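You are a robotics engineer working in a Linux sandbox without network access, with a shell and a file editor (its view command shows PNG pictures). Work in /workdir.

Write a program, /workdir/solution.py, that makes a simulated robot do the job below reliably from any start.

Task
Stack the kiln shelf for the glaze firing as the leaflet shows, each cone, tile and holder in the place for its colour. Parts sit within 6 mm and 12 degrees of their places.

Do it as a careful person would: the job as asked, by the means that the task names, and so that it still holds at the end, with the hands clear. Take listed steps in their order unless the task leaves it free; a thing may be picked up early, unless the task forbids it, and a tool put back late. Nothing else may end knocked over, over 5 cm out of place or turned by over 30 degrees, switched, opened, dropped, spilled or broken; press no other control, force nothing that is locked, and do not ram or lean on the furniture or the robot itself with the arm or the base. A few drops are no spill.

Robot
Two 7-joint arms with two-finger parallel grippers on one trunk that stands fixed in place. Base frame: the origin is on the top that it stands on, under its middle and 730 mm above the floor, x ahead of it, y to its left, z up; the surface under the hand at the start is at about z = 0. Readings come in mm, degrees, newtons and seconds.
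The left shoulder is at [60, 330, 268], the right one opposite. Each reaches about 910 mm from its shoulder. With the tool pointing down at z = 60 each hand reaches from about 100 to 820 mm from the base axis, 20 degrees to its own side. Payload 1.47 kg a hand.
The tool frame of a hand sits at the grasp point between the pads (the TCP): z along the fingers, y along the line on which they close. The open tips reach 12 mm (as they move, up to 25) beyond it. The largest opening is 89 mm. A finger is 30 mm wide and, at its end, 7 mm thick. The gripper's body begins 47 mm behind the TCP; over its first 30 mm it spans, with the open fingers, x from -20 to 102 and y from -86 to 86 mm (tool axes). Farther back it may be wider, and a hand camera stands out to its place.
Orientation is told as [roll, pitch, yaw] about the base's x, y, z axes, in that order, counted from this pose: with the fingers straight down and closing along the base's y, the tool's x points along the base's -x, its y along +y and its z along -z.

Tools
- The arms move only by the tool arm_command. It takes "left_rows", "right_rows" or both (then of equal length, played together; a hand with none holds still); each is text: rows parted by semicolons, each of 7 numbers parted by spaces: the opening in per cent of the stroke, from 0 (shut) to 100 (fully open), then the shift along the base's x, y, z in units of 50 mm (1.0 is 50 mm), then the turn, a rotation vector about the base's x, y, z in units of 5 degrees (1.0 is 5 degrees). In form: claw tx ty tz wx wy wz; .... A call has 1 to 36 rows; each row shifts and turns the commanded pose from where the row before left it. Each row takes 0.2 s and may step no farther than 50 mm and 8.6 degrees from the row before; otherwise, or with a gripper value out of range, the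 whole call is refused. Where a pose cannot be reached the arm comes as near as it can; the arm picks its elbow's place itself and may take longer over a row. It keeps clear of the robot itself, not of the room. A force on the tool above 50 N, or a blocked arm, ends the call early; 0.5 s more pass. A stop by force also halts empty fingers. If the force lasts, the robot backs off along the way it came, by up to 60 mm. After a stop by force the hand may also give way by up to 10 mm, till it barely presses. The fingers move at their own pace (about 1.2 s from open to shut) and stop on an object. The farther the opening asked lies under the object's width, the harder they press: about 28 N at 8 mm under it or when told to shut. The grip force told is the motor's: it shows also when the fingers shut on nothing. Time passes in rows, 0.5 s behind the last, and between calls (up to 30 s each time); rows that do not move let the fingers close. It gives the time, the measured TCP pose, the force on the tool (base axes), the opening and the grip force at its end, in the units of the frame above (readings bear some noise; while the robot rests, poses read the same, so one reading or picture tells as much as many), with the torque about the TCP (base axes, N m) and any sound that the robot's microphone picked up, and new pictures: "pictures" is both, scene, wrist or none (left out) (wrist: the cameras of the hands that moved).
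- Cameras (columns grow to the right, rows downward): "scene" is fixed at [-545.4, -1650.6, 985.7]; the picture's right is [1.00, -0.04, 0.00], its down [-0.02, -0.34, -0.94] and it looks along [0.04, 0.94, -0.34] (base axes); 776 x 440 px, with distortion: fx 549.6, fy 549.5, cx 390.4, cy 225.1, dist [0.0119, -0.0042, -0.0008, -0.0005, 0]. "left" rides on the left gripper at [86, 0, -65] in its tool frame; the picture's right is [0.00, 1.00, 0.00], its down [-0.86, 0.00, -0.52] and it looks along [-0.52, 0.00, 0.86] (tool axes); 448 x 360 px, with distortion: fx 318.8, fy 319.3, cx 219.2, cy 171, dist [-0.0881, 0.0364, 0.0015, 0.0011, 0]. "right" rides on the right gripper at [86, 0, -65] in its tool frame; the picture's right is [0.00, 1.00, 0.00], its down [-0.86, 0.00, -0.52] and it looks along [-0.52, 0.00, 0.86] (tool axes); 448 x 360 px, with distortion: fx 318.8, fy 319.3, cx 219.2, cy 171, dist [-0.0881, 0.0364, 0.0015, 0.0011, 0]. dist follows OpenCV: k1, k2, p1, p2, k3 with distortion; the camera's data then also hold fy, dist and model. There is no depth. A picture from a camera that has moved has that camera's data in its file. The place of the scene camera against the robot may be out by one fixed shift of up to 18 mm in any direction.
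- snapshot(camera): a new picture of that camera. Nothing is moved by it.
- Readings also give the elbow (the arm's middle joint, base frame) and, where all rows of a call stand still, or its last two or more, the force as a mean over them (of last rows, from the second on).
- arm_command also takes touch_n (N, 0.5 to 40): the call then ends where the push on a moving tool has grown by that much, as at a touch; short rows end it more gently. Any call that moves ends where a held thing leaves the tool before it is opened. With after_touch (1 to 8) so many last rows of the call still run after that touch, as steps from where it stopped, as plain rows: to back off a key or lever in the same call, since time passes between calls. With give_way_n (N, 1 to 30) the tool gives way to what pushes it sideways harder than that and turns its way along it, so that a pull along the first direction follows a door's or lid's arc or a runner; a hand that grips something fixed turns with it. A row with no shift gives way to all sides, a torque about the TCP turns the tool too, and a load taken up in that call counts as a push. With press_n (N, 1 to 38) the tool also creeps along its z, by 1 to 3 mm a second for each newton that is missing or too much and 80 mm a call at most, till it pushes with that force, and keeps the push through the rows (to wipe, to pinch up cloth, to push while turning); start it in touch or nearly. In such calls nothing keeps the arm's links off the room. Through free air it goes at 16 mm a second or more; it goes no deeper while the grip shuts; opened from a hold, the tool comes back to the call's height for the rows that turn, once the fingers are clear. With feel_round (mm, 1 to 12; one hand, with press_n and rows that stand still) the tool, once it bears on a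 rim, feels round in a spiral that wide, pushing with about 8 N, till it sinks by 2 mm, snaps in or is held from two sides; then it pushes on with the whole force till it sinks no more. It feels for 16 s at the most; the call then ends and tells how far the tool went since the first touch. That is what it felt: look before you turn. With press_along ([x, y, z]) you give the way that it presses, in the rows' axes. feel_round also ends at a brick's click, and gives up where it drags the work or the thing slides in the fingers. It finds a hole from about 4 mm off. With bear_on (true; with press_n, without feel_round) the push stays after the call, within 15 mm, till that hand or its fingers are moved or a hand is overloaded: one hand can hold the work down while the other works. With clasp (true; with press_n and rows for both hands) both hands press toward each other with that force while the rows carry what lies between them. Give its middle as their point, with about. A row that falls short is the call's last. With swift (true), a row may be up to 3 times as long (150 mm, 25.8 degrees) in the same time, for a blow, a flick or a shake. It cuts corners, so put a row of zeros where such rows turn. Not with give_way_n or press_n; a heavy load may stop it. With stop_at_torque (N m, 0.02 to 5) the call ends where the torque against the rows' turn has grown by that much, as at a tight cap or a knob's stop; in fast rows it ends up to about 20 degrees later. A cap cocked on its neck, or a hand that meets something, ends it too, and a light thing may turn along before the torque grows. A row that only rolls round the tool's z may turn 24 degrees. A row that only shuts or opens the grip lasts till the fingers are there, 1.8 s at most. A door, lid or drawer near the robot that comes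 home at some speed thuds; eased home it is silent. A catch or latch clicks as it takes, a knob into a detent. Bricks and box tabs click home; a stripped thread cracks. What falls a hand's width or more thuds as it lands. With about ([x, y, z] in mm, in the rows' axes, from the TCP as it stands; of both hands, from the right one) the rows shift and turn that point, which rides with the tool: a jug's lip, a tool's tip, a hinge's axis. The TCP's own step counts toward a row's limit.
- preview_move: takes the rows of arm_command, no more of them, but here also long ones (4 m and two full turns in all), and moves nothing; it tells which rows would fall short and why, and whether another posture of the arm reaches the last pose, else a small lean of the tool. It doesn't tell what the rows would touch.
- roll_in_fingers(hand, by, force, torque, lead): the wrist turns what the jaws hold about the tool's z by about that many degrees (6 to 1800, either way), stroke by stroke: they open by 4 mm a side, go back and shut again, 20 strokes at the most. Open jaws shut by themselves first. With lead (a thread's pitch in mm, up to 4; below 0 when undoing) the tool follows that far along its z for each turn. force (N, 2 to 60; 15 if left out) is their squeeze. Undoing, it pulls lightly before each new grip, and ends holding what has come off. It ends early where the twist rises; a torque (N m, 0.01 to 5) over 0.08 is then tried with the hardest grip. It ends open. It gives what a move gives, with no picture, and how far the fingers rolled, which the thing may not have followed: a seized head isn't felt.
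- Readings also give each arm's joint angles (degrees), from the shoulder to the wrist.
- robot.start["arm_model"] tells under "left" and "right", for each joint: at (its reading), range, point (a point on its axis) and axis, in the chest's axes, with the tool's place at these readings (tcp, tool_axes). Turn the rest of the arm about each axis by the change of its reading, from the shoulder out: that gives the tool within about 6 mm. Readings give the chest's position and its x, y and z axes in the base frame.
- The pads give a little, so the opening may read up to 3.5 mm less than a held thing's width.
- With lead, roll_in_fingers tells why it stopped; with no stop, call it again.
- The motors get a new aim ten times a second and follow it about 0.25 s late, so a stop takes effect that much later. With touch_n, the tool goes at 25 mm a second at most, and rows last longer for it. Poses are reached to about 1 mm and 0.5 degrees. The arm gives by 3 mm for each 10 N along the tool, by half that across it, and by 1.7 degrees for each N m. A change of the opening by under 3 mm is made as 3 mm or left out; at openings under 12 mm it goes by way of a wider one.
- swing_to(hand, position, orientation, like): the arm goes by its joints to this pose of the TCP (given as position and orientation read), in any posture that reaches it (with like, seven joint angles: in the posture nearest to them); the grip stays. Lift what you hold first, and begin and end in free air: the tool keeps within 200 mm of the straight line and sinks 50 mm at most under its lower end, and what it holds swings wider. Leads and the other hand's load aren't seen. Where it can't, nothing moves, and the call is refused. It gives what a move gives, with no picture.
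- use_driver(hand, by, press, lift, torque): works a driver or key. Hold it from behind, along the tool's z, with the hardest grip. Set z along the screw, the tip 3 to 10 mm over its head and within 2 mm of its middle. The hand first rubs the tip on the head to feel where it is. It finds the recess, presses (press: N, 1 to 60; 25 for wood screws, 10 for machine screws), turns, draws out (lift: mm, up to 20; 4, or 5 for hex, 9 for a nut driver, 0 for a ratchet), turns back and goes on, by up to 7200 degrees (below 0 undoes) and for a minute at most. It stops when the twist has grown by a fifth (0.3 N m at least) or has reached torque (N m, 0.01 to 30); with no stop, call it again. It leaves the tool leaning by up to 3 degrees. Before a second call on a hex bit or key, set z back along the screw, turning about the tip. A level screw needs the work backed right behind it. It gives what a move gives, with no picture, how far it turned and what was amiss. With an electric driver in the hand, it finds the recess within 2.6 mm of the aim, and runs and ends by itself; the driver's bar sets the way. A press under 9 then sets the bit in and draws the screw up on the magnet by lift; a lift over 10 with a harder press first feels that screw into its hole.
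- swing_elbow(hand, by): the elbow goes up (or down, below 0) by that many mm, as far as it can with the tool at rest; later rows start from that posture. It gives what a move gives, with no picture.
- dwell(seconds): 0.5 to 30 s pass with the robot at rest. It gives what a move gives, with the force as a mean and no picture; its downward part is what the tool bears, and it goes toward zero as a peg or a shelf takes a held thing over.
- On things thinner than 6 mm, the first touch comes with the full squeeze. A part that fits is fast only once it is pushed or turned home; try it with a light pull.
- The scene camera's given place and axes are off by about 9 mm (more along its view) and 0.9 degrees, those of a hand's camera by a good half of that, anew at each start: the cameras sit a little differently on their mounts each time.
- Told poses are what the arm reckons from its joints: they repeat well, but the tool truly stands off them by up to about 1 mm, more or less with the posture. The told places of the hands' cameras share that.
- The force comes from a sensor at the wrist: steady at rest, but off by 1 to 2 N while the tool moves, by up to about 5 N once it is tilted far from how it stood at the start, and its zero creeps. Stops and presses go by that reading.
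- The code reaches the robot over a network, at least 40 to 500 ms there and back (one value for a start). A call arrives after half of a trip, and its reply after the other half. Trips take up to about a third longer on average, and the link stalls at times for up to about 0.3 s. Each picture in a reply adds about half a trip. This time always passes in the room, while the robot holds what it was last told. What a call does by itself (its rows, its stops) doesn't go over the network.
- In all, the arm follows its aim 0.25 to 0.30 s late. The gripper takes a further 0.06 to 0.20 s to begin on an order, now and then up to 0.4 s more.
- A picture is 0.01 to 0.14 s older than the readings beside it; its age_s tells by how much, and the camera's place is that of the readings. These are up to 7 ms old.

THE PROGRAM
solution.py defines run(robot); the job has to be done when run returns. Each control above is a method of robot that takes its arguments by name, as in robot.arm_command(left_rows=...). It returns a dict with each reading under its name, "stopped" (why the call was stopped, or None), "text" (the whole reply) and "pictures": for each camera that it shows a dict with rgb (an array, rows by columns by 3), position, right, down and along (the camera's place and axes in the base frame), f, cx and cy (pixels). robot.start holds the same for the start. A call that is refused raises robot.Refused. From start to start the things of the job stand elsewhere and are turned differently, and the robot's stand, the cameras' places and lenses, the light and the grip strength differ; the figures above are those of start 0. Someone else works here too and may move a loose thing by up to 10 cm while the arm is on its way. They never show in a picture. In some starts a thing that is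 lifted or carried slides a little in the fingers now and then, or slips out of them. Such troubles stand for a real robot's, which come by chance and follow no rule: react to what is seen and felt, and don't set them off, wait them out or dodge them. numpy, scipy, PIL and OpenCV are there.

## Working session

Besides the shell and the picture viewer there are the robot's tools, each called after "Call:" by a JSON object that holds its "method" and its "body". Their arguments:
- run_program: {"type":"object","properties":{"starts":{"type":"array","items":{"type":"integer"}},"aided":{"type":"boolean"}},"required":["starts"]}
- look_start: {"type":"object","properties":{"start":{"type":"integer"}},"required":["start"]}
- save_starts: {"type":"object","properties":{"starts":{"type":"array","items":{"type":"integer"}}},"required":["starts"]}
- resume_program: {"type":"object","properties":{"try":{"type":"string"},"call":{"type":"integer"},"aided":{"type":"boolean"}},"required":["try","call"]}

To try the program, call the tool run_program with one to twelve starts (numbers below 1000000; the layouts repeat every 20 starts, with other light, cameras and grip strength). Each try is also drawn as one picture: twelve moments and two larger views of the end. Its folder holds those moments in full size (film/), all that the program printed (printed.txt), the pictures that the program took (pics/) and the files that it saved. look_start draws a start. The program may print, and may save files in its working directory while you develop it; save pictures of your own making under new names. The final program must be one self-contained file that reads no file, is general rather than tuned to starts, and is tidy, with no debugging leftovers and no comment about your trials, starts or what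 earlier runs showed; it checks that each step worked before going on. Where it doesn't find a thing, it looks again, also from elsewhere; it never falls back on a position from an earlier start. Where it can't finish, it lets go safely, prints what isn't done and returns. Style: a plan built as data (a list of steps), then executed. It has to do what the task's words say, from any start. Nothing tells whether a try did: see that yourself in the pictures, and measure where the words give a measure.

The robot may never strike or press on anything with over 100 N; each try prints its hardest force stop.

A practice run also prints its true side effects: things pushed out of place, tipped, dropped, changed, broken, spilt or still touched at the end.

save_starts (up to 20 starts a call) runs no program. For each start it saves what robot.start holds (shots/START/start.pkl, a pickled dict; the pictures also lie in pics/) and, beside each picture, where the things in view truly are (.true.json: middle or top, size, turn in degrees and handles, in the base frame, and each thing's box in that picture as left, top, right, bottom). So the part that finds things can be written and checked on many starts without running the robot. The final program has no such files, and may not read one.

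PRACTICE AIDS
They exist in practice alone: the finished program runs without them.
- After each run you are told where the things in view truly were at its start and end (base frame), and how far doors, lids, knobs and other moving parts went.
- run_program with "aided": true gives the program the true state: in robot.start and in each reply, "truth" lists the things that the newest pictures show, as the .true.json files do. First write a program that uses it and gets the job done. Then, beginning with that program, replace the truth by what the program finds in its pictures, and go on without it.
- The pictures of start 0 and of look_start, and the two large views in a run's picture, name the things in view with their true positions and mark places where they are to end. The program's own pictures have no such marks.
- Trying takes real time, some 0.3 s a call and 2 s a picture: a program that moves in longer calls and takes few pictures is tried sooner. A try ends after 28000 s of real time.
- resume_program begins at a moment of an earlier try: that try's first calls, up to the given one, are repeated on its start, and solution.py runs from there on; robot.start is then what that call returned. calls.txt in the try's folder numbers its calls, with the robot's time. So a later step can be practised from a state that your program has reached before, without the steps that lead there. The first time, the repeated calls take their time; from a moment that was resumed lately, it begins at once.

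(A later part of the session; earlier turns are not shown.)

```bash
cd /workdir && cat src/g_look.py src/h_work.py
```

```text
# ---------------------------------------------------------------- getting about and looking

LOOSE = (20, 20, 20, 2, 2, 20)
NUDGED = (1.5, 1.5, 0.01, 0.01, 0.01, 2)
SHELF_LOOKS = ((20, 15, 280), (90, 5, 270), (160, 20, 270), (225, 0, 270))      # yaw to the hand's side, pitch, distance
SIDE_LOOKS = ((0, 240, 180, 15, 370), (0, 240, 90, 25, 370), (30, 250, 50, 5, 350))     # x and y from the shelf first


class Lookout:
    """Moves the empty hands, and keeps track of what stands where by their cameras."""

    def __init__(self, robot):
        self.arms = [Arm(robot, name) for name in SIDES]
        self.world = None
        self.rounds = itertools.count()

    def way(self, arm, goal):
        """Poses for an empty hand, over all that is known and over any part that is not found yet."""
        relief, cloud = self.world.relief() if self.world else Relief(()), hand_cloud(STROKE)
        goal = raised(goal, max(0.0, 8 - relief.room(apply(goal, cloud))))
        return relief.widen(25, 85).passing([arm.aim] + arm.route([goal], 36, 8), cloud[::3], 20) + [goal]

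    def park(self, arm):
        """Takes an arm out of the way, and undoes the twist that its elbow gathers along straight lines."""
        rest = pose((300, 450 * arm.side, 330), tool_axes(150 * arm.side))
        if distance(arm.tool, rest) > 20:
            arm.move(*self.way(arm, rest))
            if arm.tool[2, 3] > 240 and (distance(arm.tool, rest) > 20 or abs(arm.joints[2]) + abs(arm.joints[4]) > 25):
                arm.swing(rest)

    def park_all(self, but=None):
        for arm in sorted(self.arms, key=lambda arm: arm.tool[2, 3]):
            if arm is not but:
                self.park(arm)

    def look_from(self, arm, tool):
        self.park_all(but=arm)
        arm.move(*self.way(arm, tool), opening=STROKE, picture=True)
        return arm.view()

    def views_of(self, point, away, count, pitch=8):
        """Views of a point from several sides, by whichever hand gets there; from new sides each time."""
        views, turn_by = [], wrap(17 * next(self.rounds), 60)
        for arm in sorted(self.arms, key=lambda arm: abs(np.linalg.norm((point - arm.shoulder)[:2]) - 360)):
            if len(views) < count:
                self.park_all()
            for winding in np.array((135, 50, 225, 305, 180, 95)) + turn_by:
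                tool = camera_pose(point, away, arm.bearing(pose(point)) + arm.side * winding, pitch)
                if len(views) < count and arm.strain(tool) < HOPELESS and arm.can_reach(tool):
                    views.append(self.look_from(arm, tool))
        return views

    def glances(self, arm, point):
        """Two views of a point by a hand that is near it."""
        winding = np.clip(arm.winding(arm.aim), 60, 300)
        return [self.look_from(arm, camera_pose(point, 240, arm.bearing(pose(point)) + arm.side * each, 8))
                for each in (winding, winding + np.copysign(90, 170 - winding))]

    def shelf_in(self, view, floor):
        fits = [fit(SHELF, at, [view], LOOSE, (6, 4, 2, 2)) for at in search_by_top(SHELF, pose(BOARD_TOP * Z), [view], floor, 2)]
        return max((at for at in fits if agreement(SHELF, at, [view]) > SURE),
                   key=lambda at: agreement(SHELF, at, [view]), default=None)

    def survey(self):
        """Finds the shelf, learns how the cameras sit, and finds the parts."""
        left, right = self.arms
        for arm, y in ((left, 0), (right, 0), (left, 200), (right, -200)):
            view = self.look_from(arm, camera_pose((330, y, 24), 470, 90 * arm.side, 25))
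            rough = self.shelf_in(view, Floor((100, -450), (650, 450), 3.0))
            if rough is not None:
                break
        else:
            raise Trouble("the shelf is not to be seen")
        middle, views, shelves = np.r_[rough[:2, 3], BOARD_TOP + SHELF_THICK], [], []
        for arm in self.arms:
            own = [self.look_from(arm, camera_pose(middle, away, yaw * arm.side, pitch)) for yaw, pitch, away in SHELF_LOOKS]
            sightings = [(view, self.shelf_in(view, Floor(middle - 140, middle + 140, 2.5))) for view in own]
            sightings = [(view, at) for view, at in sightings if at is not None]
            if len(sightings) < 2:
                raise Trouble(f"the {arm.name} camera does not show the shelf's marks")
            own += [self.look_from(arm, camera_pose(middle + (x, y * arm.side, 0), away, yaw * arm.side, pitch))
                    for x, y, yaw, pitch, away in SIDE_LOOKS]
            shelves.append(calibrate(arm.camera, own, sightings))
            views += own
        x, y = np.mean([shelf[:2, 3] for shelf in shelves], axis=0)
        self.world = World(upright(x, y, BOARD_TOP, np.mean([yaw_of(shelf) for shelf in shelves])),
                           [arm.shoulder for arm in self.arms])
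        for part in self.world.parts:
            spread = TIPPED if part.kind in HOLDERS.values() else LEVEL
            part.pose = self.world.search(part, views, Floor(middle - (260, 420, 0), middle + (260, 420, 0), 2.5),
                                          part.kind.rests[:1], spread)
        self.world.add_racks()

    def find(self, part):
        """Looks for a part round where it last was, and then all over the table. Gives the views."""
        part.last, part.pose, views = part.last if part.pose is None else part.pose, None, []
        if part.last is not None:
            near = apply(part.last, part.kind.middle) * (1, 1, 0.7)
            views = self.views_of(near, 290, 4)
            part.pose = self.world.search(part, views, Floor(near - 150, near + 150, 1.5), part.kind.rests, TIPPED)
        if part.pose is None:
            middle = self.world.shelf.middle
            views += [view for y in (260, 0, -260) for view in self.views_of(middle + y * Y, 380, 3)]
            part.pose = self.world.search(part, views, Floor(middle - (300, 480, 0), middle + (300, 480, 0), 2.0),
                                          part.kind.rests, TIPPED)
        if part.pose is None:
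            raise Trouble(f"the {part.kind.name} is not to be seen")
        return views

    def confirm(self, part, views, spread=LEVEL, least=LIKELY, unseen=0.0):
        """Whether the views show the part about where it is thought to be; if so, its pose is made exact."""
        others = self.world.standing(part)
        at = fit(part.kind, part.pose, views, spread, (6, 4, 2, 2), others)
        score = agreement(part.kind, at, views, others, None)
        if score is not None and score >= least:
            part.pose = at
        return (unseen if score is None else score) >= least

    def review(self, views, *but):
        """Checks the parts that these views show, and looks again for those that are not as thought."""
        for part in self.world.standing(*but):
            if not self.confirm(part, views, NUDGED, 0.3, unseen=1.0):
                self.find(part)


# ---------------------------------------------------------------- taking, carrying and putting down

CARRY_GAP = 20.0                # how high a part is carried over what lies under its way
SQUEEZE = 8.0                   # how far under a part's width the jaws are asked to shut
# Where a part is tried round the middle of its socket, the nearest first.
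PROBES = sorted(1.3 * np.array(list(itertools.product(range(-2, 3), range(-2, 3), [0]))), key=np.linalg.norm)[:13]


def vantage(tool, kind):
    """A pose over a grip from which the camera has the whole part in sight."""
    return shifted(tool, (50 + kind.radius) * way_up(tool) + 0.3 * kind.radius * tool[:3, 0] * (1, 1, 0))


def squared(part_in_tool, grip):
    """A part's pose in the tool's axes once the jaws have centred it and turned it square to them."""
    across = part_in_tool[:3, :3] @ grip.hold.across
    square = Rotation.align_vectors([np.sign(across[1]) * Y], [across])[0].as_matrix()
    at = turned(part_in_tool, square, grip.pinch)
    return shifted(at, -apply(at, grip.pinch)[1] * Y)


class Worker(Lookout):
    """Brings parts to places."""

    def __init__(self, robot):
        super().__init__(robot)
        self.shunned = []       # arms and tool poses with which a try went wrong
        self.put_aside = []

    # ---- choosing what to do

    def reaches(self, grip):
        start, end, kind = grip.part.pose @ grip.frame, grip.place.pose @ grip.frame, grip.part.kind
        return grip.arm.can_reach(vantage(start, kind), start, raised(start, 40), raised(end, 60), end, raised(end, 90))

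    def first_in_reach(self, options, tries):
        return next((grip for grip in itertools.islice(options, tries) if self.reaches(grip)), None)

    def stops(self, part):
        """Free places for a part, standing or at least no farther from that than it is."""
        lying = [rest for rest in part.kind.rests[1:] if tilt_of(rest) < tilt_of(part.pose) - 45]
        lying += [part.kind.levelled(part.pose)] * int(tilt_of(part.pose) > 45)
        return self.world.free_places(part, [turn(Z, yaw) @ at[:3, :3] for at in [pose()] + lying for yaw in range(0, 360, 45)])

    def grip_direct(self, part, place):
        return self.first_in_reach(grips(self.world.relief(part), self.arms, part, place, self.shunned), 20)

    def grip_by_stop(self, part, place):
        """A grip that brings a part to a free place from which another can bring it on."""
        relief, routes = self.world.relief(part), []
        for stop in self.stops(part):
            first = list(itertools.islice(grips(relief, self.arms, part, stop, self.shunned), 2))
            second = first and list(itertools.islice(grips(relief, self.arms, Thing(part.kind, stop.pose), place), 2))
            if second:
                routes.append((first[0].cost + second[0].cost, first, second))
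        for _, first, second in sorted(routes, key=lambda route: route[0])[:25]:
            grip = self.first_in_reach(first, 2)
            if grip and self.first_in_reach(second, 2):
                return grip
        return None

    def grip_aside(self, part):
        """A grip that brings a part, or first what lies on it, to a free place."""
        part = (self.world.in_the_way(part.kind, part.pose, part) or [part])[0]
        relief = self.world.relief(part)
        options = [grip for stop in self.stops(part)
                   for grip in itertools.islice(grips(relief, self.arms, part, stop, self.shunned), 2)]
        grip = self.first_in_reach(sorted(options, key=lambda grip: grip.cost + tilt_of(grip.place.pose) / 3), 25)
        self.put_aside.append(part)
        return grip

    def choices(self, parts, place):
        """Grips that bring one of these parts to a place or make way for that, in the order to be tried."""
        world, part = self.world, parts[0]
        hindering = world.in_the_way(part.kind, part.pose, part) + world.in_the_way(part.kind, place.pose, part)
        if hindering:
            yield self.grip_aside(hindering[0])
        yield from (self.grip_direct(each, place) for each in parts)
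        yield from (self.grip_by_stop(each, place) for each in parts)
        apart = {other: min(np.linalg.norm(other.middle - point) for point in (part.middle, place.pose[:3, 3])) - other.kind.radius
                 for other in world.standing()}
        near = [other for other in apart if apart[other] < 90]
        yield from map(self.grip_aside, sorted(near, key=lambda other: apart[other] + 60 * self.put_aside.count(other)))

    def advance(self, parts, place):
        """Makes one move toward having one of these parts at a place."""
        self.park_all()
        grip = next(filter(None, self.choices(parts, place)), None)
        if grip is None:
            raise Trouble(f"there is no way to bring the {parts[0].kind.name} to its place")
        arm, part = grip.arm, grip.part
        self.shunned.append((arm, part.pose @ grip.frame))
        self.reach_for(grip)
        way = self.low_way(arm, part, grip.hold, inverse(arm.aim) @ part.pose, grip.place)
        self.take(grip)
        self.carry(arm, way)
        self.put(arm, grip.place)
        self.shunned.pop()
        views = self.glances(arm, part.middle)
        if not self.confirm(part, views):
            self.find(part)
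        self.review(views, part)

    # ---- taking

    def reach_for(self, grip):
        """Brings the open jaws round the part, and checks on the way that it still is where it was."""
        arm, part, planned = grip.arm, grip.part, grip.part.pose
        view = self.look_from(arm, vantage(planned @ grip.frame, part.kind))
        if not self.confirm(part, [view]):
            self.lose(part, "is not where it was")
        if distance(part.pose, planned) > 5 or angle_between(part.pose, planned) > 6:
            raise Trouble(f"the {part.kind.name} has been shifted")
        low, high = part.kind.span(part.pose)
        thin, tool = high - low < 8, part.pose @ grip.frame
        arm.move(opening=grip.taking)
        arm.go(shifted(tool, (high - low + 12) * way_up(tool)))
        arm.move(raised(tool, 3 * thin), step=5, touch_n=3, picture=True)
        view, others = arm.view(), self.world.standing(part)
        at = fit(part.kind, part.pose, [view], (1.5, 1.5, 0.5, 0.3, 0.3, 2), (4, 2, 2), others)
        if distance(arm.tool, tool) > 3 + 3 * thin or agreement(part.kind, at, [view], others, 1.0) < 0.35 or distance(at, part.pose) > 4:
            self.lose(part, "is not between the fingers")
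        if thin and arm.move(raised(tool, -4), step=1, touch_n=3):
            arm.go(raised(arm.aim, 0.5 - tool[2, 2] * (tip_reach(grip.hold.width) - tip_reach(grip.taking))))

    def lose(self, part, why):
        part.last, part.pose = part.pose, None
        raise Trouble(f"the {part.kind.name} {why}")

    def take(self, grip):
        arm, part = grip.arm, grip.part
        arm.move(opening=max(0.0, grip.hold.width - SQUEEZE))
        if not arm.holds(grip.hold.width):
            arm.move(opening=grip.taking)
            self.lose(part, "is not in the jaws as it should be")
        arm.grip, arm.load_at, part.pose = grip, squared(inverse(arm.tool) @ part.pose, grip), None
        arm.go(raised(arm.aim, CARRY_GAP), step=5, picture=True)
        self.see_load(arm)

    def see_load(self, arm, height_known=False):
        """Checks that the part is still held, and finds how it sits in the fingers."""
        grip, view, kind = arm.grip, arm.view(), arm.grip.part.kind
        if not arm.holds(grip.hold.width):
            raise Trouble(f"the {kind.name} has left the fingers")
        down = -way_up(view.tool)
        axes = np.column_stack([np.cross(view.tool[:3, 1], down), view.tool[:3, 1], down])

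        def fitted(slide, spread):
            at = shifted(arm.load, axes @ slide)
            at = fit(kind, at, [view], spread, (6, 4, 2, 2), pivot=pose(apply(at, grip.pinch), axes))
            return agreement(kind, at, [view]), at

        score, at = fitted((0, 0, 0), (1.0, 0.5, 0.2, 0.2, 2, 0.2))
        slid_score, slid = max((fitted((aside, 0, sunk), (3, 0.5, 0.2 if height_known else 3, 0.2, 5, 0.2))
                                for aside in (0, -6, 6) for sunk in ((0,) if height_known else (0, 5, 10, 15))),
                               key=lambda result: result[0])
        arm.load_at = inverse(view.tool) @ (slid if slid_score > max(score + 0.15, LIKELY) else at)

    # ---- carrying

    def low_way(self, arm, part, hold, load_at, place):
        """Tool poses that take a load to over a place. The way stays low, and goes round things where that is not far."""
        start, end = arm.aim, place.pose @ inverse(load_at)
        cloud = thinned(np.vstack([apply(load_at, part.shape.cloud), hand_cloud(hold.width)]), 8)
        relief, direct, ways = self.world.relief(part).widen(12), distance(start, end), []
        bends = Floor(self.world.shelf.middle - (175, 300, 0), self.world.shelf.middle + (176, 301, 0), 50).xy.reshape(-1, 2)
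        for bend in [end[:2, 3], *bends]:
            corners = np.array([start[:2, 3], bend, end[:2, 3]])
            along = np.r_[0, np.cumsum(np.linalg.norm(np.diff(corners, axis=0), axis=1) + 1e-3)]
            if along[-1] < 1.4 * direct + 30:
                line = [start] + arm.route([end], 14 * (direct + 1e-3) / along[-1], 5)
                xs, ys = (np.interp(np.linspace(0, along[-1], len(line)), along, values) for values in corners.T)
                way = relief.passing([pose((x, y, 0), at[:3, :3]) for x, y, at in zip(xs, ys, line)], cloud, CARRY_GAP)
                height = np.mean([at[2, 3] for at in way]) - min(start[2, 3], end[2, 3])
                ways.append((along[-1] * height / 20 + 15 * max(arm.strain(at) for at in way[::4]), way))
        for _, way in sorted(ways, key=lambda each: each[0])[:8]:
            if arm.can_reach(*way[:-1:4], way[-1], end):
                return way + [raised(end, place.sunk + CARRY_GAP)]
        raise Trouble(f"the {arm.name} arm cannot carry the {part.kind.name} there")

    def carry(self, arm, way):
        """Follows a way, higher by as much as the load hangs lower than it was gripped."""
        kind = arm.grip.part.kind
        sag = max(0.0, kind.span(arm.tool @ inverse(arm.grip.frame))[0] - kind.span(arm.load)[0])
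        arm.go(*(raised(at, sag) for at in way), step=16, swivel=6, picture=True)

    # ---- putting down

    def line_up(self, arm, place, probe):
        """Brings the load to just over its place by what the camera shows. Gives whether it touched on the way."""
        for _ in range(4):
            self.see_load(arm)
            if place.sunk:
                others = self.world.standing(place.base) + [Thing(arm.grip.part.kind, arm.load, 1.0)]
                place.base.pose = fit(place.base.kind, place.base.pose, [arm.view()], (3, 3, 0.3, 0.01, 0.01, 3), (5, 3, 2, 2), others)
            if self.world.relief().room(apply(place.pose @ inverse(arm.load_at), hand_cloud(arm.grip.hold.width))) < -4:
                raise Trouble(f"the {arm.grip.part.kind.name} has slid too far in the fingers")
            aim = raised(place.pose @ pose(probe), place.sunk + 4)
            off = np.abs(arm.load - aim)[:3, 3]
            if np.all(off < ((0.45, 0.45, 2) if place.sunk else (1, 1, 2))) and angle_between(arm.load, aim) < 1.2:
                break
            if arm.move(aim @ inverse(arm.load_at), step=3, swivel=2, touch_n=3, picture=True):
                return True
        return False

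    def put(self, arm, place):
        """Lowers the load till it touches, and lets go once it sits right. A socket is felt for round about."""
        name = arm.grip.part.kind.name
        for tries, probe in enumerate(PROBES if place.sunk else np.zeros((3, 3))):
            if not (self.line_up(arm, place, probe)
                    or arm.move(raised(arm.aim, -place.sunk - 14), step=1.2, touch_n=2.5, picture=True)):
                raise Trouble(f"the {name} found nothing to stand on")
            short = arm.load[2, 3] - place.pose[2, 3]
            if place.sunk and short < 0.55 * place.sunk:
                return self.let_go(arm, place.pose)
            if short > place.sunk + 1.5 or not place.sunk:
                arm.load_at = inverse(arm.tool) @ raised(arm.load, place.sunk - short)
                self.see_load(arm, height_known=True)
            if not place.sunk and (tries == 2 or distance(arm.load, place.pose) < 1.5 and angle_between(arm.load, place.pose) < 2.5):
                return self.let_go(arm, pose(arm.load[:3, 3], place.pose[:3, :3]))
            arm.go(raised(arm.aim, 4), step=3, picture=True)
        raise Trouble(f"the {name} does not go into its socket")

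    def let_go(self, arm, at):
        grip, arm.grip = arm.grip, None
        grip.part.pose = at
        arm.move(opening=grip.leaving)
        self.withdraw(arm)

    def withdraw(self, arm):
        """Lifts an empty hand till it can open wide."""
        need = 12 - self.world.relief().widen(4, 60).room(apply(arm.aim, np.vstack([hand_cloud(STROKE), hand_cloud(20)])))
        if need > 0:
            arm.move(shifted(arm.aim, need * way_up(arm.aim)), step=12)

    # ---- when something went wrong

    def put_away(self, arm):
        """Gets rid of the load gently: at a free place if the hand reaches one, else straight down."""
        part, hold = arm.grip.part, arm.grip.hold
        turns = [turn(Z, yaw) @ at[:3, :3] for yaw in (0, 45, -45, 90, -90) for at in (arm.grip.place.pose, part.kind.levelled(arm.load))]
        relief = self.world.relief()
        free = (place for place in self.world.free_places(Thing(part.kind, arm.load), turns)
                if relief.room(apply(place.pose @ inverse(arm.load_at), hand_cloud(arm.grip.leaving))) > -1)
        for place in itertools.islice(free, 4):
            with contextlib.suppress(Trouble):
                if arm.grip and arm.holds(hold.width):
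                    self.carry(arm, self.low_way(arm, part, hold, arm.load_at, place))
                    self.put(arm, place)
        if arm.grip and arm.holds(hold.width):
            with contextlib.suppress(Trouble):
                arm.move(raised(arm.aim, -part.kind.span(arm.load)[0]), step=3, touch_n=2.5)

    def free_hands(self):
        """Leaves both hands empty and lifted. A part that was in one counts as missing."""
        for arm in self.arms:
            if arm.grip:
                part = arm.grip.part
                arm.move()
                if arm.holds(arm.grip.hold.width):
                    self.put_away(arm)
                part.last, part.pose = arm.load if arm.grip else part.pose, None
                if arm.grip:
                    opening, arm.grip = arm.grip.leaving, None
                    arm.move(opening=opening)
            self.withdraw(arm)

    def find_missing(self):
        for part in self.world.parts:
            if part.pose is None:
                self.review(self.find(part), part)
```

```bash
cd /workdir && cat src/i_plan.py dev_log.py rl.py t_plan.py lv.py lt.py tr.py
```

```text
# ---------------------------------------------------------------- the leaflet's steps


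@dataclass(eq=False)
class Step:
    """Bring a part of this kind to a spot, given in the axes of the shelf or of the setter."""
    words: str
    kind: Kind
    base: Kind
    spot: tuple

    def place(self, world):
        if self.base is SHELF:
            return Place(world.shelf, pose(self.spot))
        return Place(world.all(self.base)[0], pose(self.spot), SOCKET_DEPTH)

    def miss(self, world, part):
        """How far a part is from this step's place, as a share of what the task allows."""
        place = self.place(world)
        if part.kind is not self.kind or part.pose is None or place.base.pose is None:
            return np.inf
        angle = min(angle_between(part.pose, spun.pose) for spun in place.spins(self.kind))
        return max(distance(part.pose, place.pose) / 6, angle / 12, np.radians(angle) * self.kind.radius / 7)

    def done(self, world, within=0.8):
        return any(self.miss(world, part) < within for part in world.parts)


BAT_UNDERSIDE = SHELF_THICK + PROP_HEIGHT
SETTER_FLOOR = SETTER_HEIGHT - SOCKET_DEPTH
PLAN = [
    Step("stand the right prop on its mark", PROP, SHELF, (BRIDGE_X, -PROP_Y, SHELF_THICK)),
    Step("stand the left prop on its mark", PROP, SHELF, (BRIDGE_X, PROP_Y, SHELF_THICK)),
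    Step("set the blue holder between the props", HOLDERS["blue"], SHELF, (BRIDGE_X, 0, SHELF_THICK)),
    Step("lay the bat on the props", BAT, SHELF, (BRIDGE_X, 0, BAT_UNDERSIDE)),
    Step("set the green holder on the bat", HOLDERS["green"], SHELF, (BRIDGE_X, 0, BAT_UNDERSIDE + BAT_THICK)),
    Step("put the setter on its mark", SETTER, SHELF, (SETTER_X, 0, SHELF_THICK)),
    *(Step(f"stand the {colour} cone in its socket", CONES[colour], SETTER, (0, SOCKET_Y[colour], SETTER_FLOOR))
      for colour in ("yellow", "pink", "white")),
    *(Step(f"stand the {colour} tile in its slot", TILES[colour], SETTER, (0, SLOT_Y[colour], SETTER_FLOOR))
      for colour in ("blue", "green")),
]
MOST_TURNS, MOST_TROUBLES_IN_A_ROW = 60, 8


def open_steps(world):
    return [step for step in PLAN if world is None or not step.done(world)]


def carry_out(worker, step):
    """Works on a step till its part sits well within what is allowed, three moves at the most."""
    world = worker.world
    for _ in range(3):
        place = step.place(world)
        spare = [part for part in world.all(step.kind) if all(other.miss(world, part) > 1 for other in PLAN if other is not step)]
        worker.advance(sorted(spare, key=lambda part: distance(part.pose, place.pose)), place)
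        if step.done(world, 0.55) or any(PLAN.index(other) < PLAN.index(step) for other in open_steps(world)):
            return


def take_turn(worker):
    """Does what is due next. Gives whether a last look round has shown the whole job done."""
    if worker.world is None:
        worker.survey()
    worker.free_hands()
    worker.find_missing()
    steps = open_steps(worker.world)
    if steps:
        carry_out(worker, steps[0])
        return False
    worker.review(worker.views_of(worker.world.shelf.middle + 40 * Z, 300, 4, pitch=-10))
    return not open_steps(worker.world)


def run(robot):
    worker, troubles = Worker(robot), 0
    for _ in range(MOST_TURNS):
        try:
            if take_turn(worker):
                break
            troubles = 0
        except (Trouble, robot.Refused) as trouble:
            print(f"Trouble: {trouble}")
            troubles += 1
            if troubles == MOST_TROUBLES_IN_A_ROW:
                break
    with contextlib.suppress(Trouble, robot.Refused):
        if worker.world:
            worker.free_hands()
        worker.park_all()
    for step in open_steps(worker.world):
        print(f"Not done: {step.words}")
    if not open_steps(worker.world):
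        print("The shelf is stacked.")


# ================================================================ DEV ONLY
import pickle, time, traceback
np.set_printoptions(suppress=True, precision=2, linewidth=200)
_L = []; _out = []; _p = print; _W = []; _E = []; _S = []; _N = {}
def print(*a): _out.append(f"[{len(_L)}] " + " ".join(str(x) for x in a))
class _Proxy:
    def __init__(s, r):
        s.r, s.start = r, r.start; s.Refused = r.Refused
        s.rng = np.random.default_rng(int(abs(sum(r.start['left_position'])) * 10 + r.start['pictures']['left']['rgb'].sum()) % 100000); s.drop = False
    def __getattr__(s, n):
        f = getattr(s.r, n)
        def g(**k):
            fake = False
            if n == 'arm_command' and s.drop:
                s.drop = False; fake = True
                key = [x for x in k if x.endswith('_rows')][0]; rows = k[key].split(';')
                cut = int(s.rng.integers(1, max(2, len(rows) - 2))); claw = float(rows[0].split()[0])
                rows = rows[:cut] + [f"{min(100, claw + 25)} " + r.split(' ', 1)[1] for r in rows[cut:cut + 4]] + [f"{min(100, claw + 25)} 0 0 0 0 0 0"] * 2
                k = {key: ';'.join(rows[-36:])}; print('INJECTED DROP at row', cut)
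            rep = dict(f(**k))
            if fake: rep['stopped'] = 'stopped: the held thing left the tool (injected)'; _W[0].fake = True
            _L.append((n, k, rep))
            if 'sound' in rep.get('text', '').lower() or 'thud' in rep.get('text', ''): print('SOUND', [l for l in rep['text'].split('\n') if 'sound' in l.lower() or 'thud' in l])
            return rep
        return g
def _kind_of(n):
    for w, k in (('prop', PROP), ('bat', BAT), ('setter', SETTER), ('shelf', SHELF)):
        if w in n: return k
    for D, k in ((HOLDERS, 'holder'), (CONES, 'cone'), (TILES, 'tile')):
        if k in n: return ([v for c, v in D.items() if c in n] + [None])[0]
def _err(kind, at):
    T = next((r['truth'] for n, k, r in _L[::-1] if r.get('pictures') and 'truth' in r), [])
    T = [t for t in T if _kind_of(t['name']) is kind]
    if not T or at is None: return ''
    m = apply(at, kind.middle); t = min(T, key=lambda t: np.linalg.norm(m - t['centre']))
    return f"err {(m - t['centre']).round(1)} {wrap(yaw_of(at) - t['yaw'] - 90, kind.period):.1f} tilt {tilt_of(at):.0f}/{t['tilt']}"
def _wrap(cls, name, after=None, before=None):
    f = getattr(cls, name)
    def g(self, *a, **k):
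        if before: before(self, *a, **k)
        r = f(self, *a, **k)
        if after: after(self, r, *a, **k)
        return r
    setattr(cls, name, g)
def _ag(world, part, at, views):
    if at is None: return None
    r = agreement(part.kind, at, views, world.standing(part), None)
    return r if r is None else round(r, 2)
def _vid(views): return [v.call for v in views]
_wrap(Arm, 'view', lambda a, v: setattr(v, 'call', len(_L)))
def _searched(world, at, part, views, floor, rests, spread):
    print('search', part.kind.name, None if at is None else (_ag(world, part, at, nearest_views(views, apply(at, part.kind.middle), ())), apply(at, part.kind.middle).round().tolist(), round(yaw_of(at)), round(tilt_of(at))), _err(part.kind, at) if len(rests) > 1 or part.last is not None else '')
    if at is not None: _E.append((len(_L), part.kind.name, at.copy()))
    _S.append(dict(call=len(_L), part=world.parts.index(part), poses=[p.pose for p in world.parts], last=part.last, views=_vid(views), floor=(floor.xy[0, 0], floor.xy[-1, -1], floor.step), rests=len(rests), spread=spread, at=at, shelf=world.shelf.pose, racks=[(f.kind.name, f.pose) for f in world.fixtures[5:]]))
_wrap(World, 'search', _searched)
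def _confirmed(w, r, part, views, spread=LEVEL, *a, **k):
    s = _ag(w.world, part, part.pose, views)
    if spread is LEVEL or not r or (s is not None and s < 0.45): print('  confirm' if spread is LEVEL else '  review', part.kind.name, r, s, _err(part.kind, part.pose))
    _E.append((len(_L), part.kind.name, part.pose.copy()))
_wrap(Lookout, 'confirm', _confirmed)
def _grip(w, g):
    a, b = g.part.pose @ g.frame, g.place.pose @ g.frame
    print('GRIP', g.part.kind.name, g.arm.name, 'w', g.hold.width, 'yaw', round(heading(a)[0]), round(heading(b)[0]), 'lean', *(round(np.copysign(180 - tilt_of(t), t[2, 0])) for t in (a, b)), 'to', g.place.pose[:3, 3].round(), 'open', g.taking, g.leaving, 'cost', round(g.cost, 1), 'cpu', round(time.process_time() - _t0))
_wrap(Worker, 'reach_for', before=_grip)
def _loaded(w, r, arm, *a, **k):
    g = arm.grip; d = arm.load_at @ g.frame; s = agreement(g.part.kind, arm.load, [arm.view()])
    print('  load', round(s, 2), 'w', arm.opening, d[:3, 3].round(1), turn_vector(d[:3, :3]).round(1)[1], _err(g.part.kind, arm.load))
    _E.append((len(_L), g.part.kind.name, arm.load))
_wrap(Worker, 'see_load', _loaded)
_wrap(Worker, 'let_go', before=lambda w, arm, at: print('  let go', (arm.load - at)[:3, 3].round(1)))
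def _carry(w, arm, way):
    name = arm.grip.part.kind.name; _N[name] = _N.get(name, 0) + 1
    if _N[name] == 1 and arm.robot.rng.random() < _DROP and any(x in name for x in _WHICH): arm.robot.drop = True
_wrap(Worker, 'carry', before=_carry)
_wrap(Worker, '__init__', lambda w, r, *a: _W.append(w))
_run = run
def run(robot):
    global _t0
    _t0 = time.process_time()
    try: _run(_Proxy(robot))
    except Exception: print(traceback.format_exc())
    print('cpu', round(time.process_time() - _t0), 'calls', len(_L), 'troubles', sum('Trouble:' in l for l in _out))
    open('dev.txt', 'w').write("\n".join(_out) + "\n")
    pickle.dump((dict(robot.start), _L), open('log.pkl', 'wb'))
    pickle.dump(({a.name: (a.camera.mount, a.camera.cast) for a in _W[0].arms}, _E), open('est.pkl', 'wb'))
    pickle.dump(_S, open('search.pkl', 'wb'))
    _p("\n".join(_out[-2:])[-120:])
import glob,pickle,time,sys
import numpy as np
np.set_printoptions(suppress=True,precision=2,linewidth=200)
exec(''.join(open(f).read() for f in sorted(glob.glob('/workdir/src/[a-i]_*.py'))))
from PIL import Image
KINDS={k.name:k for k in [SHELF,PROP,BAT,SETTER,*HOLDERS.values(),*CONES.values(),*TILES.values()]}
def kind_of(n):
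    for w, k in (('prop', PROP), ('bat', BAT), ('setter', SETTER), ('shelf', SHELF)):
        if w in n: return k
    for D, k in ((HOLDERS, 'holder'), (CONES, 'cone'), (TILES, 'tile')):
        if k in n: return ([v for c, v in D.items() if c in n] + [None])[0]
def true_pose(t):
    k=kind_of(t['name']); return upright(*t['centre'],t['yaw']+90)@pose(-k.middle)
class Run:
    def __init__(s,R):
        s.start,s.L=pickle.load(open(f'/workdir/runs/{R}/log.pkl','rb'))
        c,s.E=pickle.load(open(f'/workdir/runs/{R}/est.pkl','rb'))
        s.cams={h:Camera(*v) for h,v in c.items()}
    def view(s,i):
        while not s.L[i-1][2].get('pictures'): i-=1
        r=s.L[i-1][2]; h=list(r['pictures'])[0]; ro,p,y=r[h+'_orientation']
        v=View(r['pictures'][h],s.cams[h],pose(r[h+'_position'],tool_axes(y,p,ro)),r[h+'_gripper_width']); v.truth=r.get('truth',[]); v.i=i
        return v
    def est(s,i): return [(KINDS[n],p) for j,n,p in s.E if j==i]
def true(v,kind): return [true_pose(t) for t in v.truth if kind_of(t['name']) is kind]
def draw(view,items,k=2,blockers=()):
    im=cv2.resize(view.rgb.astype('u1'),None,fx=k,fy=k,interpolation=cv2.INTER_CUBIC)
    for kind,at in items:
        t=trace(view,kind,at,2,blockers)
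        if t is None: continue
        for p,f,o in zip(t.pixels,t.found,t.offsets):
            cv2.circle(im,tuple(int(round(v)) for v in (p+.5)*k-.5),1,(0,255,0) if f and abs(o)<kind.slack*t.zoom else (255,0,0),-1)
    cv2.putText(im,str(view.i),(3,14),0,0.5,(255,0,255),1)
    return im
def montage(ims,cols,out='pics/a.png'):
    ims=list(ims)
    while len(ims)%cols: ims.append(ims[0]*0)
    Image.fromarray(np.vstack([np.hstack(ims[i:i+cols]) for i in range(0,len(ims),cols)])).save(out)
if __name__=='__main__':
    R=Run(sys.argv[1])
    montage([draw(R.view(int(i)),R.est(int(i)),float(sys.argv[3])) for i in sys.argv[4:]],int(sys.argv[2]))
from rl import *
class Fake:
    Refused=KeyError
    def __init__(s,start): s.start=start; s.n=0
    def preview_move(s,**k): s.n+=1; return {'text':''}
def make(R):
    st,L=pickle.load(open(f'runs/{R}/log.pkl','rb'))
    w=Worker(Fake(st)); T={}
    for n,k,r in L[:17]:
        for t in r.get('truth',[]): T[(t['name'],tuple(t['centre']))]=t
    T=list(T.values())
    sh=[true_pose(t) for t in T if kind_of(t['name']) is SHELF][0]
    w.world=World(sh,[a.shoulder for a in w.arms])
    for p in w.world.parts:
        t=[t for t in T if kind_of(t['name']) is p.kind][0]; T.remove(t); p.pose=true_pose(t)
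    w.world.add_racks(); return w
def show(g,t):
    if g is None: print('  none',round(time.time()-t,1)); return
    a, b = g.part.pose @ g.frame, g.place.pose @ g.frame
    tip=apply(g.frame,[0,0,tip_reach(g.hold.width)])
    print(f'{g.part.kind.name:13}', g.arm.name, 'w', g.hold.width, 'yaw', round(heading(a)[0]), round(heading(b)[0]), 'lean', *(round(np.copysign(180 - tilt_of(t), t[2, 0])) for t in (a, b)),'tip',tip.round(1), 'to', g.place.pose[:3, 3].round(),round(tilt_of(g.place.pose)), 'open', g.taking, g.leaving, 'cost', round(g.cost, 1), 's',round(time.time()-t,1))
def do(w,step,way=False):
    for _ in range(4):
        if step.done(w.world): return
        t=time.time(); place=step.place(w.world)
        spare=[p for p in w.world.all(step.kind) if all(o.miss(w.world,p)>1 for o in PLAN if o is not step)]
        g=next(filter(None,w.choices(sorted(spare,key=lambda p:distance(p.pose,place.pose)),place)),None); show(g,t)
        if g is None: spare[0].pose=place.pose; return
        if way:
            t=time.time(); g.arm.aim=g.part.pose@g.frame; g.arm.reply=dict(g.arm.reply); g.arm.reply[g.arm.name+'_joint angles']=[0]*6+[g.arm.winding(g.arm.aim)-180]
            W=w.low_way(g.arm,g.part,g.hold,inverse(g.frame),g.place)
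            print('      ',len(W),[(a@inverse(g.frame))[:3,3].round().astype(int).tolist() for a in W[::max(1,len(W)//6)]],round(time.time()-t,1))
        g.part.pose=g.place.pose
if __name__=='__main__':
    w=make(sys.argv[1])
    for step in PLAN: do(w,step,len(sys.argv)>2)
import sys,pickle,numpy as np,cv2
from PIL import Image
# lv.py run cols scale calls...   (call numbers as in dev.txt)
R,cols,sc=sys.argv[1],int(sys.argv[2]),float(sys.argv[3])
st,L=pickle.load(open(f'runs/{R}/log.pkl','rb'))
ims=[]
for a in sys.argv[4:]:
    i=int(a)
    while not L[i-1][2].get('pictures'): i-=1
    for h,p in L[i-1][2]['pictures'].items():
        im=cv2.resize(np.ascontiguousarray(p['rgb']),None,fx=sc,fy=sc,interpolation=cv2.INTER_CUBIC)
        cv2.putText(im,f'{i} {h}',(3,14),0,0.5,(255,0,255),1);ims.append(im)
while len(ims)%cols: ims.append(ims[0]*0)
Image.fromarray(np.vstack([np.hstack(ims[i:i+cols]) for i in range(0,len(ims),cols)])).save('pics/a.png')
import sys,pickle,numpy as np
st,L=pickle.load(open(f'runs/{sys.argv[1]}/log.pkl','rb'))
w=sys.argv[4] if len(sys.argv)>4 else None
for i in range(int(sys.argv[2]),min(len(L),int(sys.argv[3]))+1):
    n,k,r=L[i-1]
    if n!='arm_command': print(i,n,r['text'][:200]); continue
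    h='left' if 'left_rows' in k else 'right'
    rows=k[h+'_rows'].split(';')
    print(i,h,r['time_s'],len(rows),'claw',rows[0].split()[0][:5],r[h+'_position'],r[h+'_orientation'],'F',r[h+'_contact_force'],'T',r[h+'_torque'],'w',r[h+'_gripper_width'],r[h+'_grasp_force'],(r['stopped'] or '')[:70],[ (t['centre'],t['yaw'],t['tilt']) for t in r.get('truth',[]) if w and w in t['name'] and r.get('pictures')])
# true in-hand position over a run
import sys,pickle,glob,numpy as np
for f in sorted(glob.glob('/workdir/src/[a]_*.py')): exec(open(f).read())
np.set_printoptions(suppress=True,precision=1,linewidth=200)
st,L=pickle.load(open(f'runs/{sys.argv[1]}/log.pkl','rb'))
for i,(n,k,r) in enumerate(L,1):
    if n!='arm_command' or not r.get('pictures'): continue
    h='left' if 'left_rows' in k else 'right'
    if r[h+'_grasp_force']<5 and not r['stopped']: continue
    ro,p,y=r[h+'_orientation']; T=pose(r[h+'_position'],tool_axes(y,p,ro))
    if not r['truth']: continue
    t=min(r['truth'],key=lambda t:np.linalg.norm(T[:3,3]-t['centre']))
    print(i,r['time_s'],t['name'][:22],apply(inverse(T),t['centre']),round(wrap(t['yaw']-y,90)),t['tilt'],'w',r[h+'_gripper_width'],r[h+'_grasp_force'],'F',r[h+'_contact_force'],(r['stopped'] or '')[28:60])
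```

Call:
{"method": "run_program", "body": {"starts": [1,3], "aided": true}}

```text
start 1: the program ran to its end; ended at 694 s after 272 calls; force stops 0; side effects: none; picture: runs/015_start1/film.png
truly, at the start (base frame, mm): kiln prop middle [340.0, 168.0, 40.0], turned -64.0 degrees; kiln prop middle [341.0, 307.0, 40.0], turned -106.0 degrees; narrow kiln bat middle [463.0, 240.0, 27.0], turned -90.0 degrees; test setter middle [204.0, 1.0, 21.0], turned -81.0 degrees; pale blue glaze tile middle [318.0, -215.0, 42.0], turned -90.0 degrees; unfired blue phone holder middle [428.0, -136.0, 32.0], turned -90.0 degrees; pale green glaze tile middle [318.0, -145.0, 42.0], turned -90.0 degrees; unfired green phone holder middle [461.0, -231.0, 32.0], turned -77.0 degrees; marked kiln shelf middle [353.0, 25.0, 18.0], turned -90.0 degrees; kiln load ware board middle [353.0, 25.0, 11.0], turned -90.0 degrees; glaze load leaflet middle [628.0, 295.0, 133.0], turned -90.0 degrees
truly, at the end (base frame, mm): kiln prop middle [412.0, -55.0, 52.0], turned -90.0 degrees; kiln prop middle [412.0, 105.0, 52.0], turned -90.0 degrees; narrow kiln bat middle [411.0, 24.0, 84.0], turned -90.0 degrees; test setter middle [297.0, 23.0, 33.0], turned -89.0 degrees; pink witness cone middle [303.0, 194.0, 45.0], turned -89.0 degrees; yellow witness cone middle [296.0, 59.0, 66.0], turned -90.0 degrees; pale blue glaze tile middle [318.0, -215.0, 42.0], turned -90.0 degrees; unfired blue phone holder middle [413.0, 24.0, 44.0], turned -90.0 degrees; pale green glaze tile middle [318.0, -145.0, 42.0], turned -90.0 degrees; unfired green phone holder middle [414.0, 26.0, 109.0], turned -90.0 degrees; marked kiln shelf middle [353.0, 25.0, 18.0], turned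 -90.0 degrees; kiln load ware board middle [353.0, 25.0, 11.0], turned -90.0 degrees; glaze load leaflet middle [628.0, 295.0, 133.0], turned -90.0 degrees
        ^^^^^^^^^^^^^^^^
AttributeError: 'NoneType' object has no attribute 'leaving'

[272] cpu 57 calls 272 troubles 3

start 3: the program ran to its end; ended at 377 s after 148 calls; force stops 0; side effects: none; picture: runs/015_start3/film.png
truly, at the start (base frame, mm): kiln prop middle [302.0, 173.0, 40.0], turned 41.0 degrees; kiln prop middle [290.0, 273.0, 40.0], turned 68.0 degrees; narrow kiln bat middle [413.0, 190.0, 27.0], turned -90.0 degrees; test setter middle [145.0, 188.0, 21.0], turned -134.0 degrees; pink witness cone middle [188.0, -230.0, 45.0], turned -90.0 degrees; yellow witness cone middle [188.0, -290.0, 45.0], turned -90.0 degrees; white witness cone middle [188.0, -170.0, 45.0], turned -90.0 degrees; pale blue glaze tile middle [268.0, -265.0, 42.0], turned -90.0 degrees; unfired blue phone holder middle [378.0, -186.0, 32.0], turned -90.0 degrees; pale green glaze tile middle [268.0, -195.0, 42.0], turned -90.0 degrees; unfired green phone holder middle [474.0, -86.0, 30.0], turned 95.0 degrees; glaze load leaflet middle [579.0, 217.0, 133.0], turned -90.0 degrees; marked kiln shelf middle [303.0, -25.0, 18.0], turned -90.0 degrees; kiln load ware board middle [303.0, -25.0, 11.0], turned -90.0 degrees
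truly, at the end (base frame, mm): kiln prop middle [364.0, -106.0, 52.0], turned 90.0 degrees; kiln prop middle [364.0, 54.0, 52.0], turned 90.0 degrees; narrow kiln bat middle [364.0, -18.0, 84.0], turned -90.0 degrees; test setter middle [145.0, 188.0, 21.0], turned -134.0 degrees; pink witness cone middle [188.0, -230.0, 45.0], turned -90.0 degrees; yellow witness cone middle [188.0, -290.0, 45.0], turned -90.0 degrees; white witness cone middle [188.0, -170.0, 45.0], turned -90.0 degrees; pale blue glaze tile middle [268.0, -265.0, 42.0], turned -90.0 degrees; unfired blue phone holder middle [363.0, -21.0, 44.0], turned -90.0 degrees; pale green glaze tile middle [268.0, -195.0, 42.0], turned -90.0 degrees; unfired green phone holder middle [314.0, 235.0, 32.0], turned -90.0 degrees; glaze load leaflet middle [579.0, 217.0, 133.0], turned -90.0 degrees; marked kiln shelf middle [303.0, -25.0, 18.0], turned -90.0 degrees; kiln load ware board middle [303.0, -25.0, 11.0], turned -90.0 degrees; stout former middle [378.0, -699.0, 21.0], turned -90.0 degrees; former rest middle [378.0, -720.0, 6.0], turned -90.0 degrees
        ^^^^^^^^^^^^^^^^
AttributeError: 'NoneType' object has no attribute 'leaving'

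[148] cpu 37 calls 148 troubles 2
```

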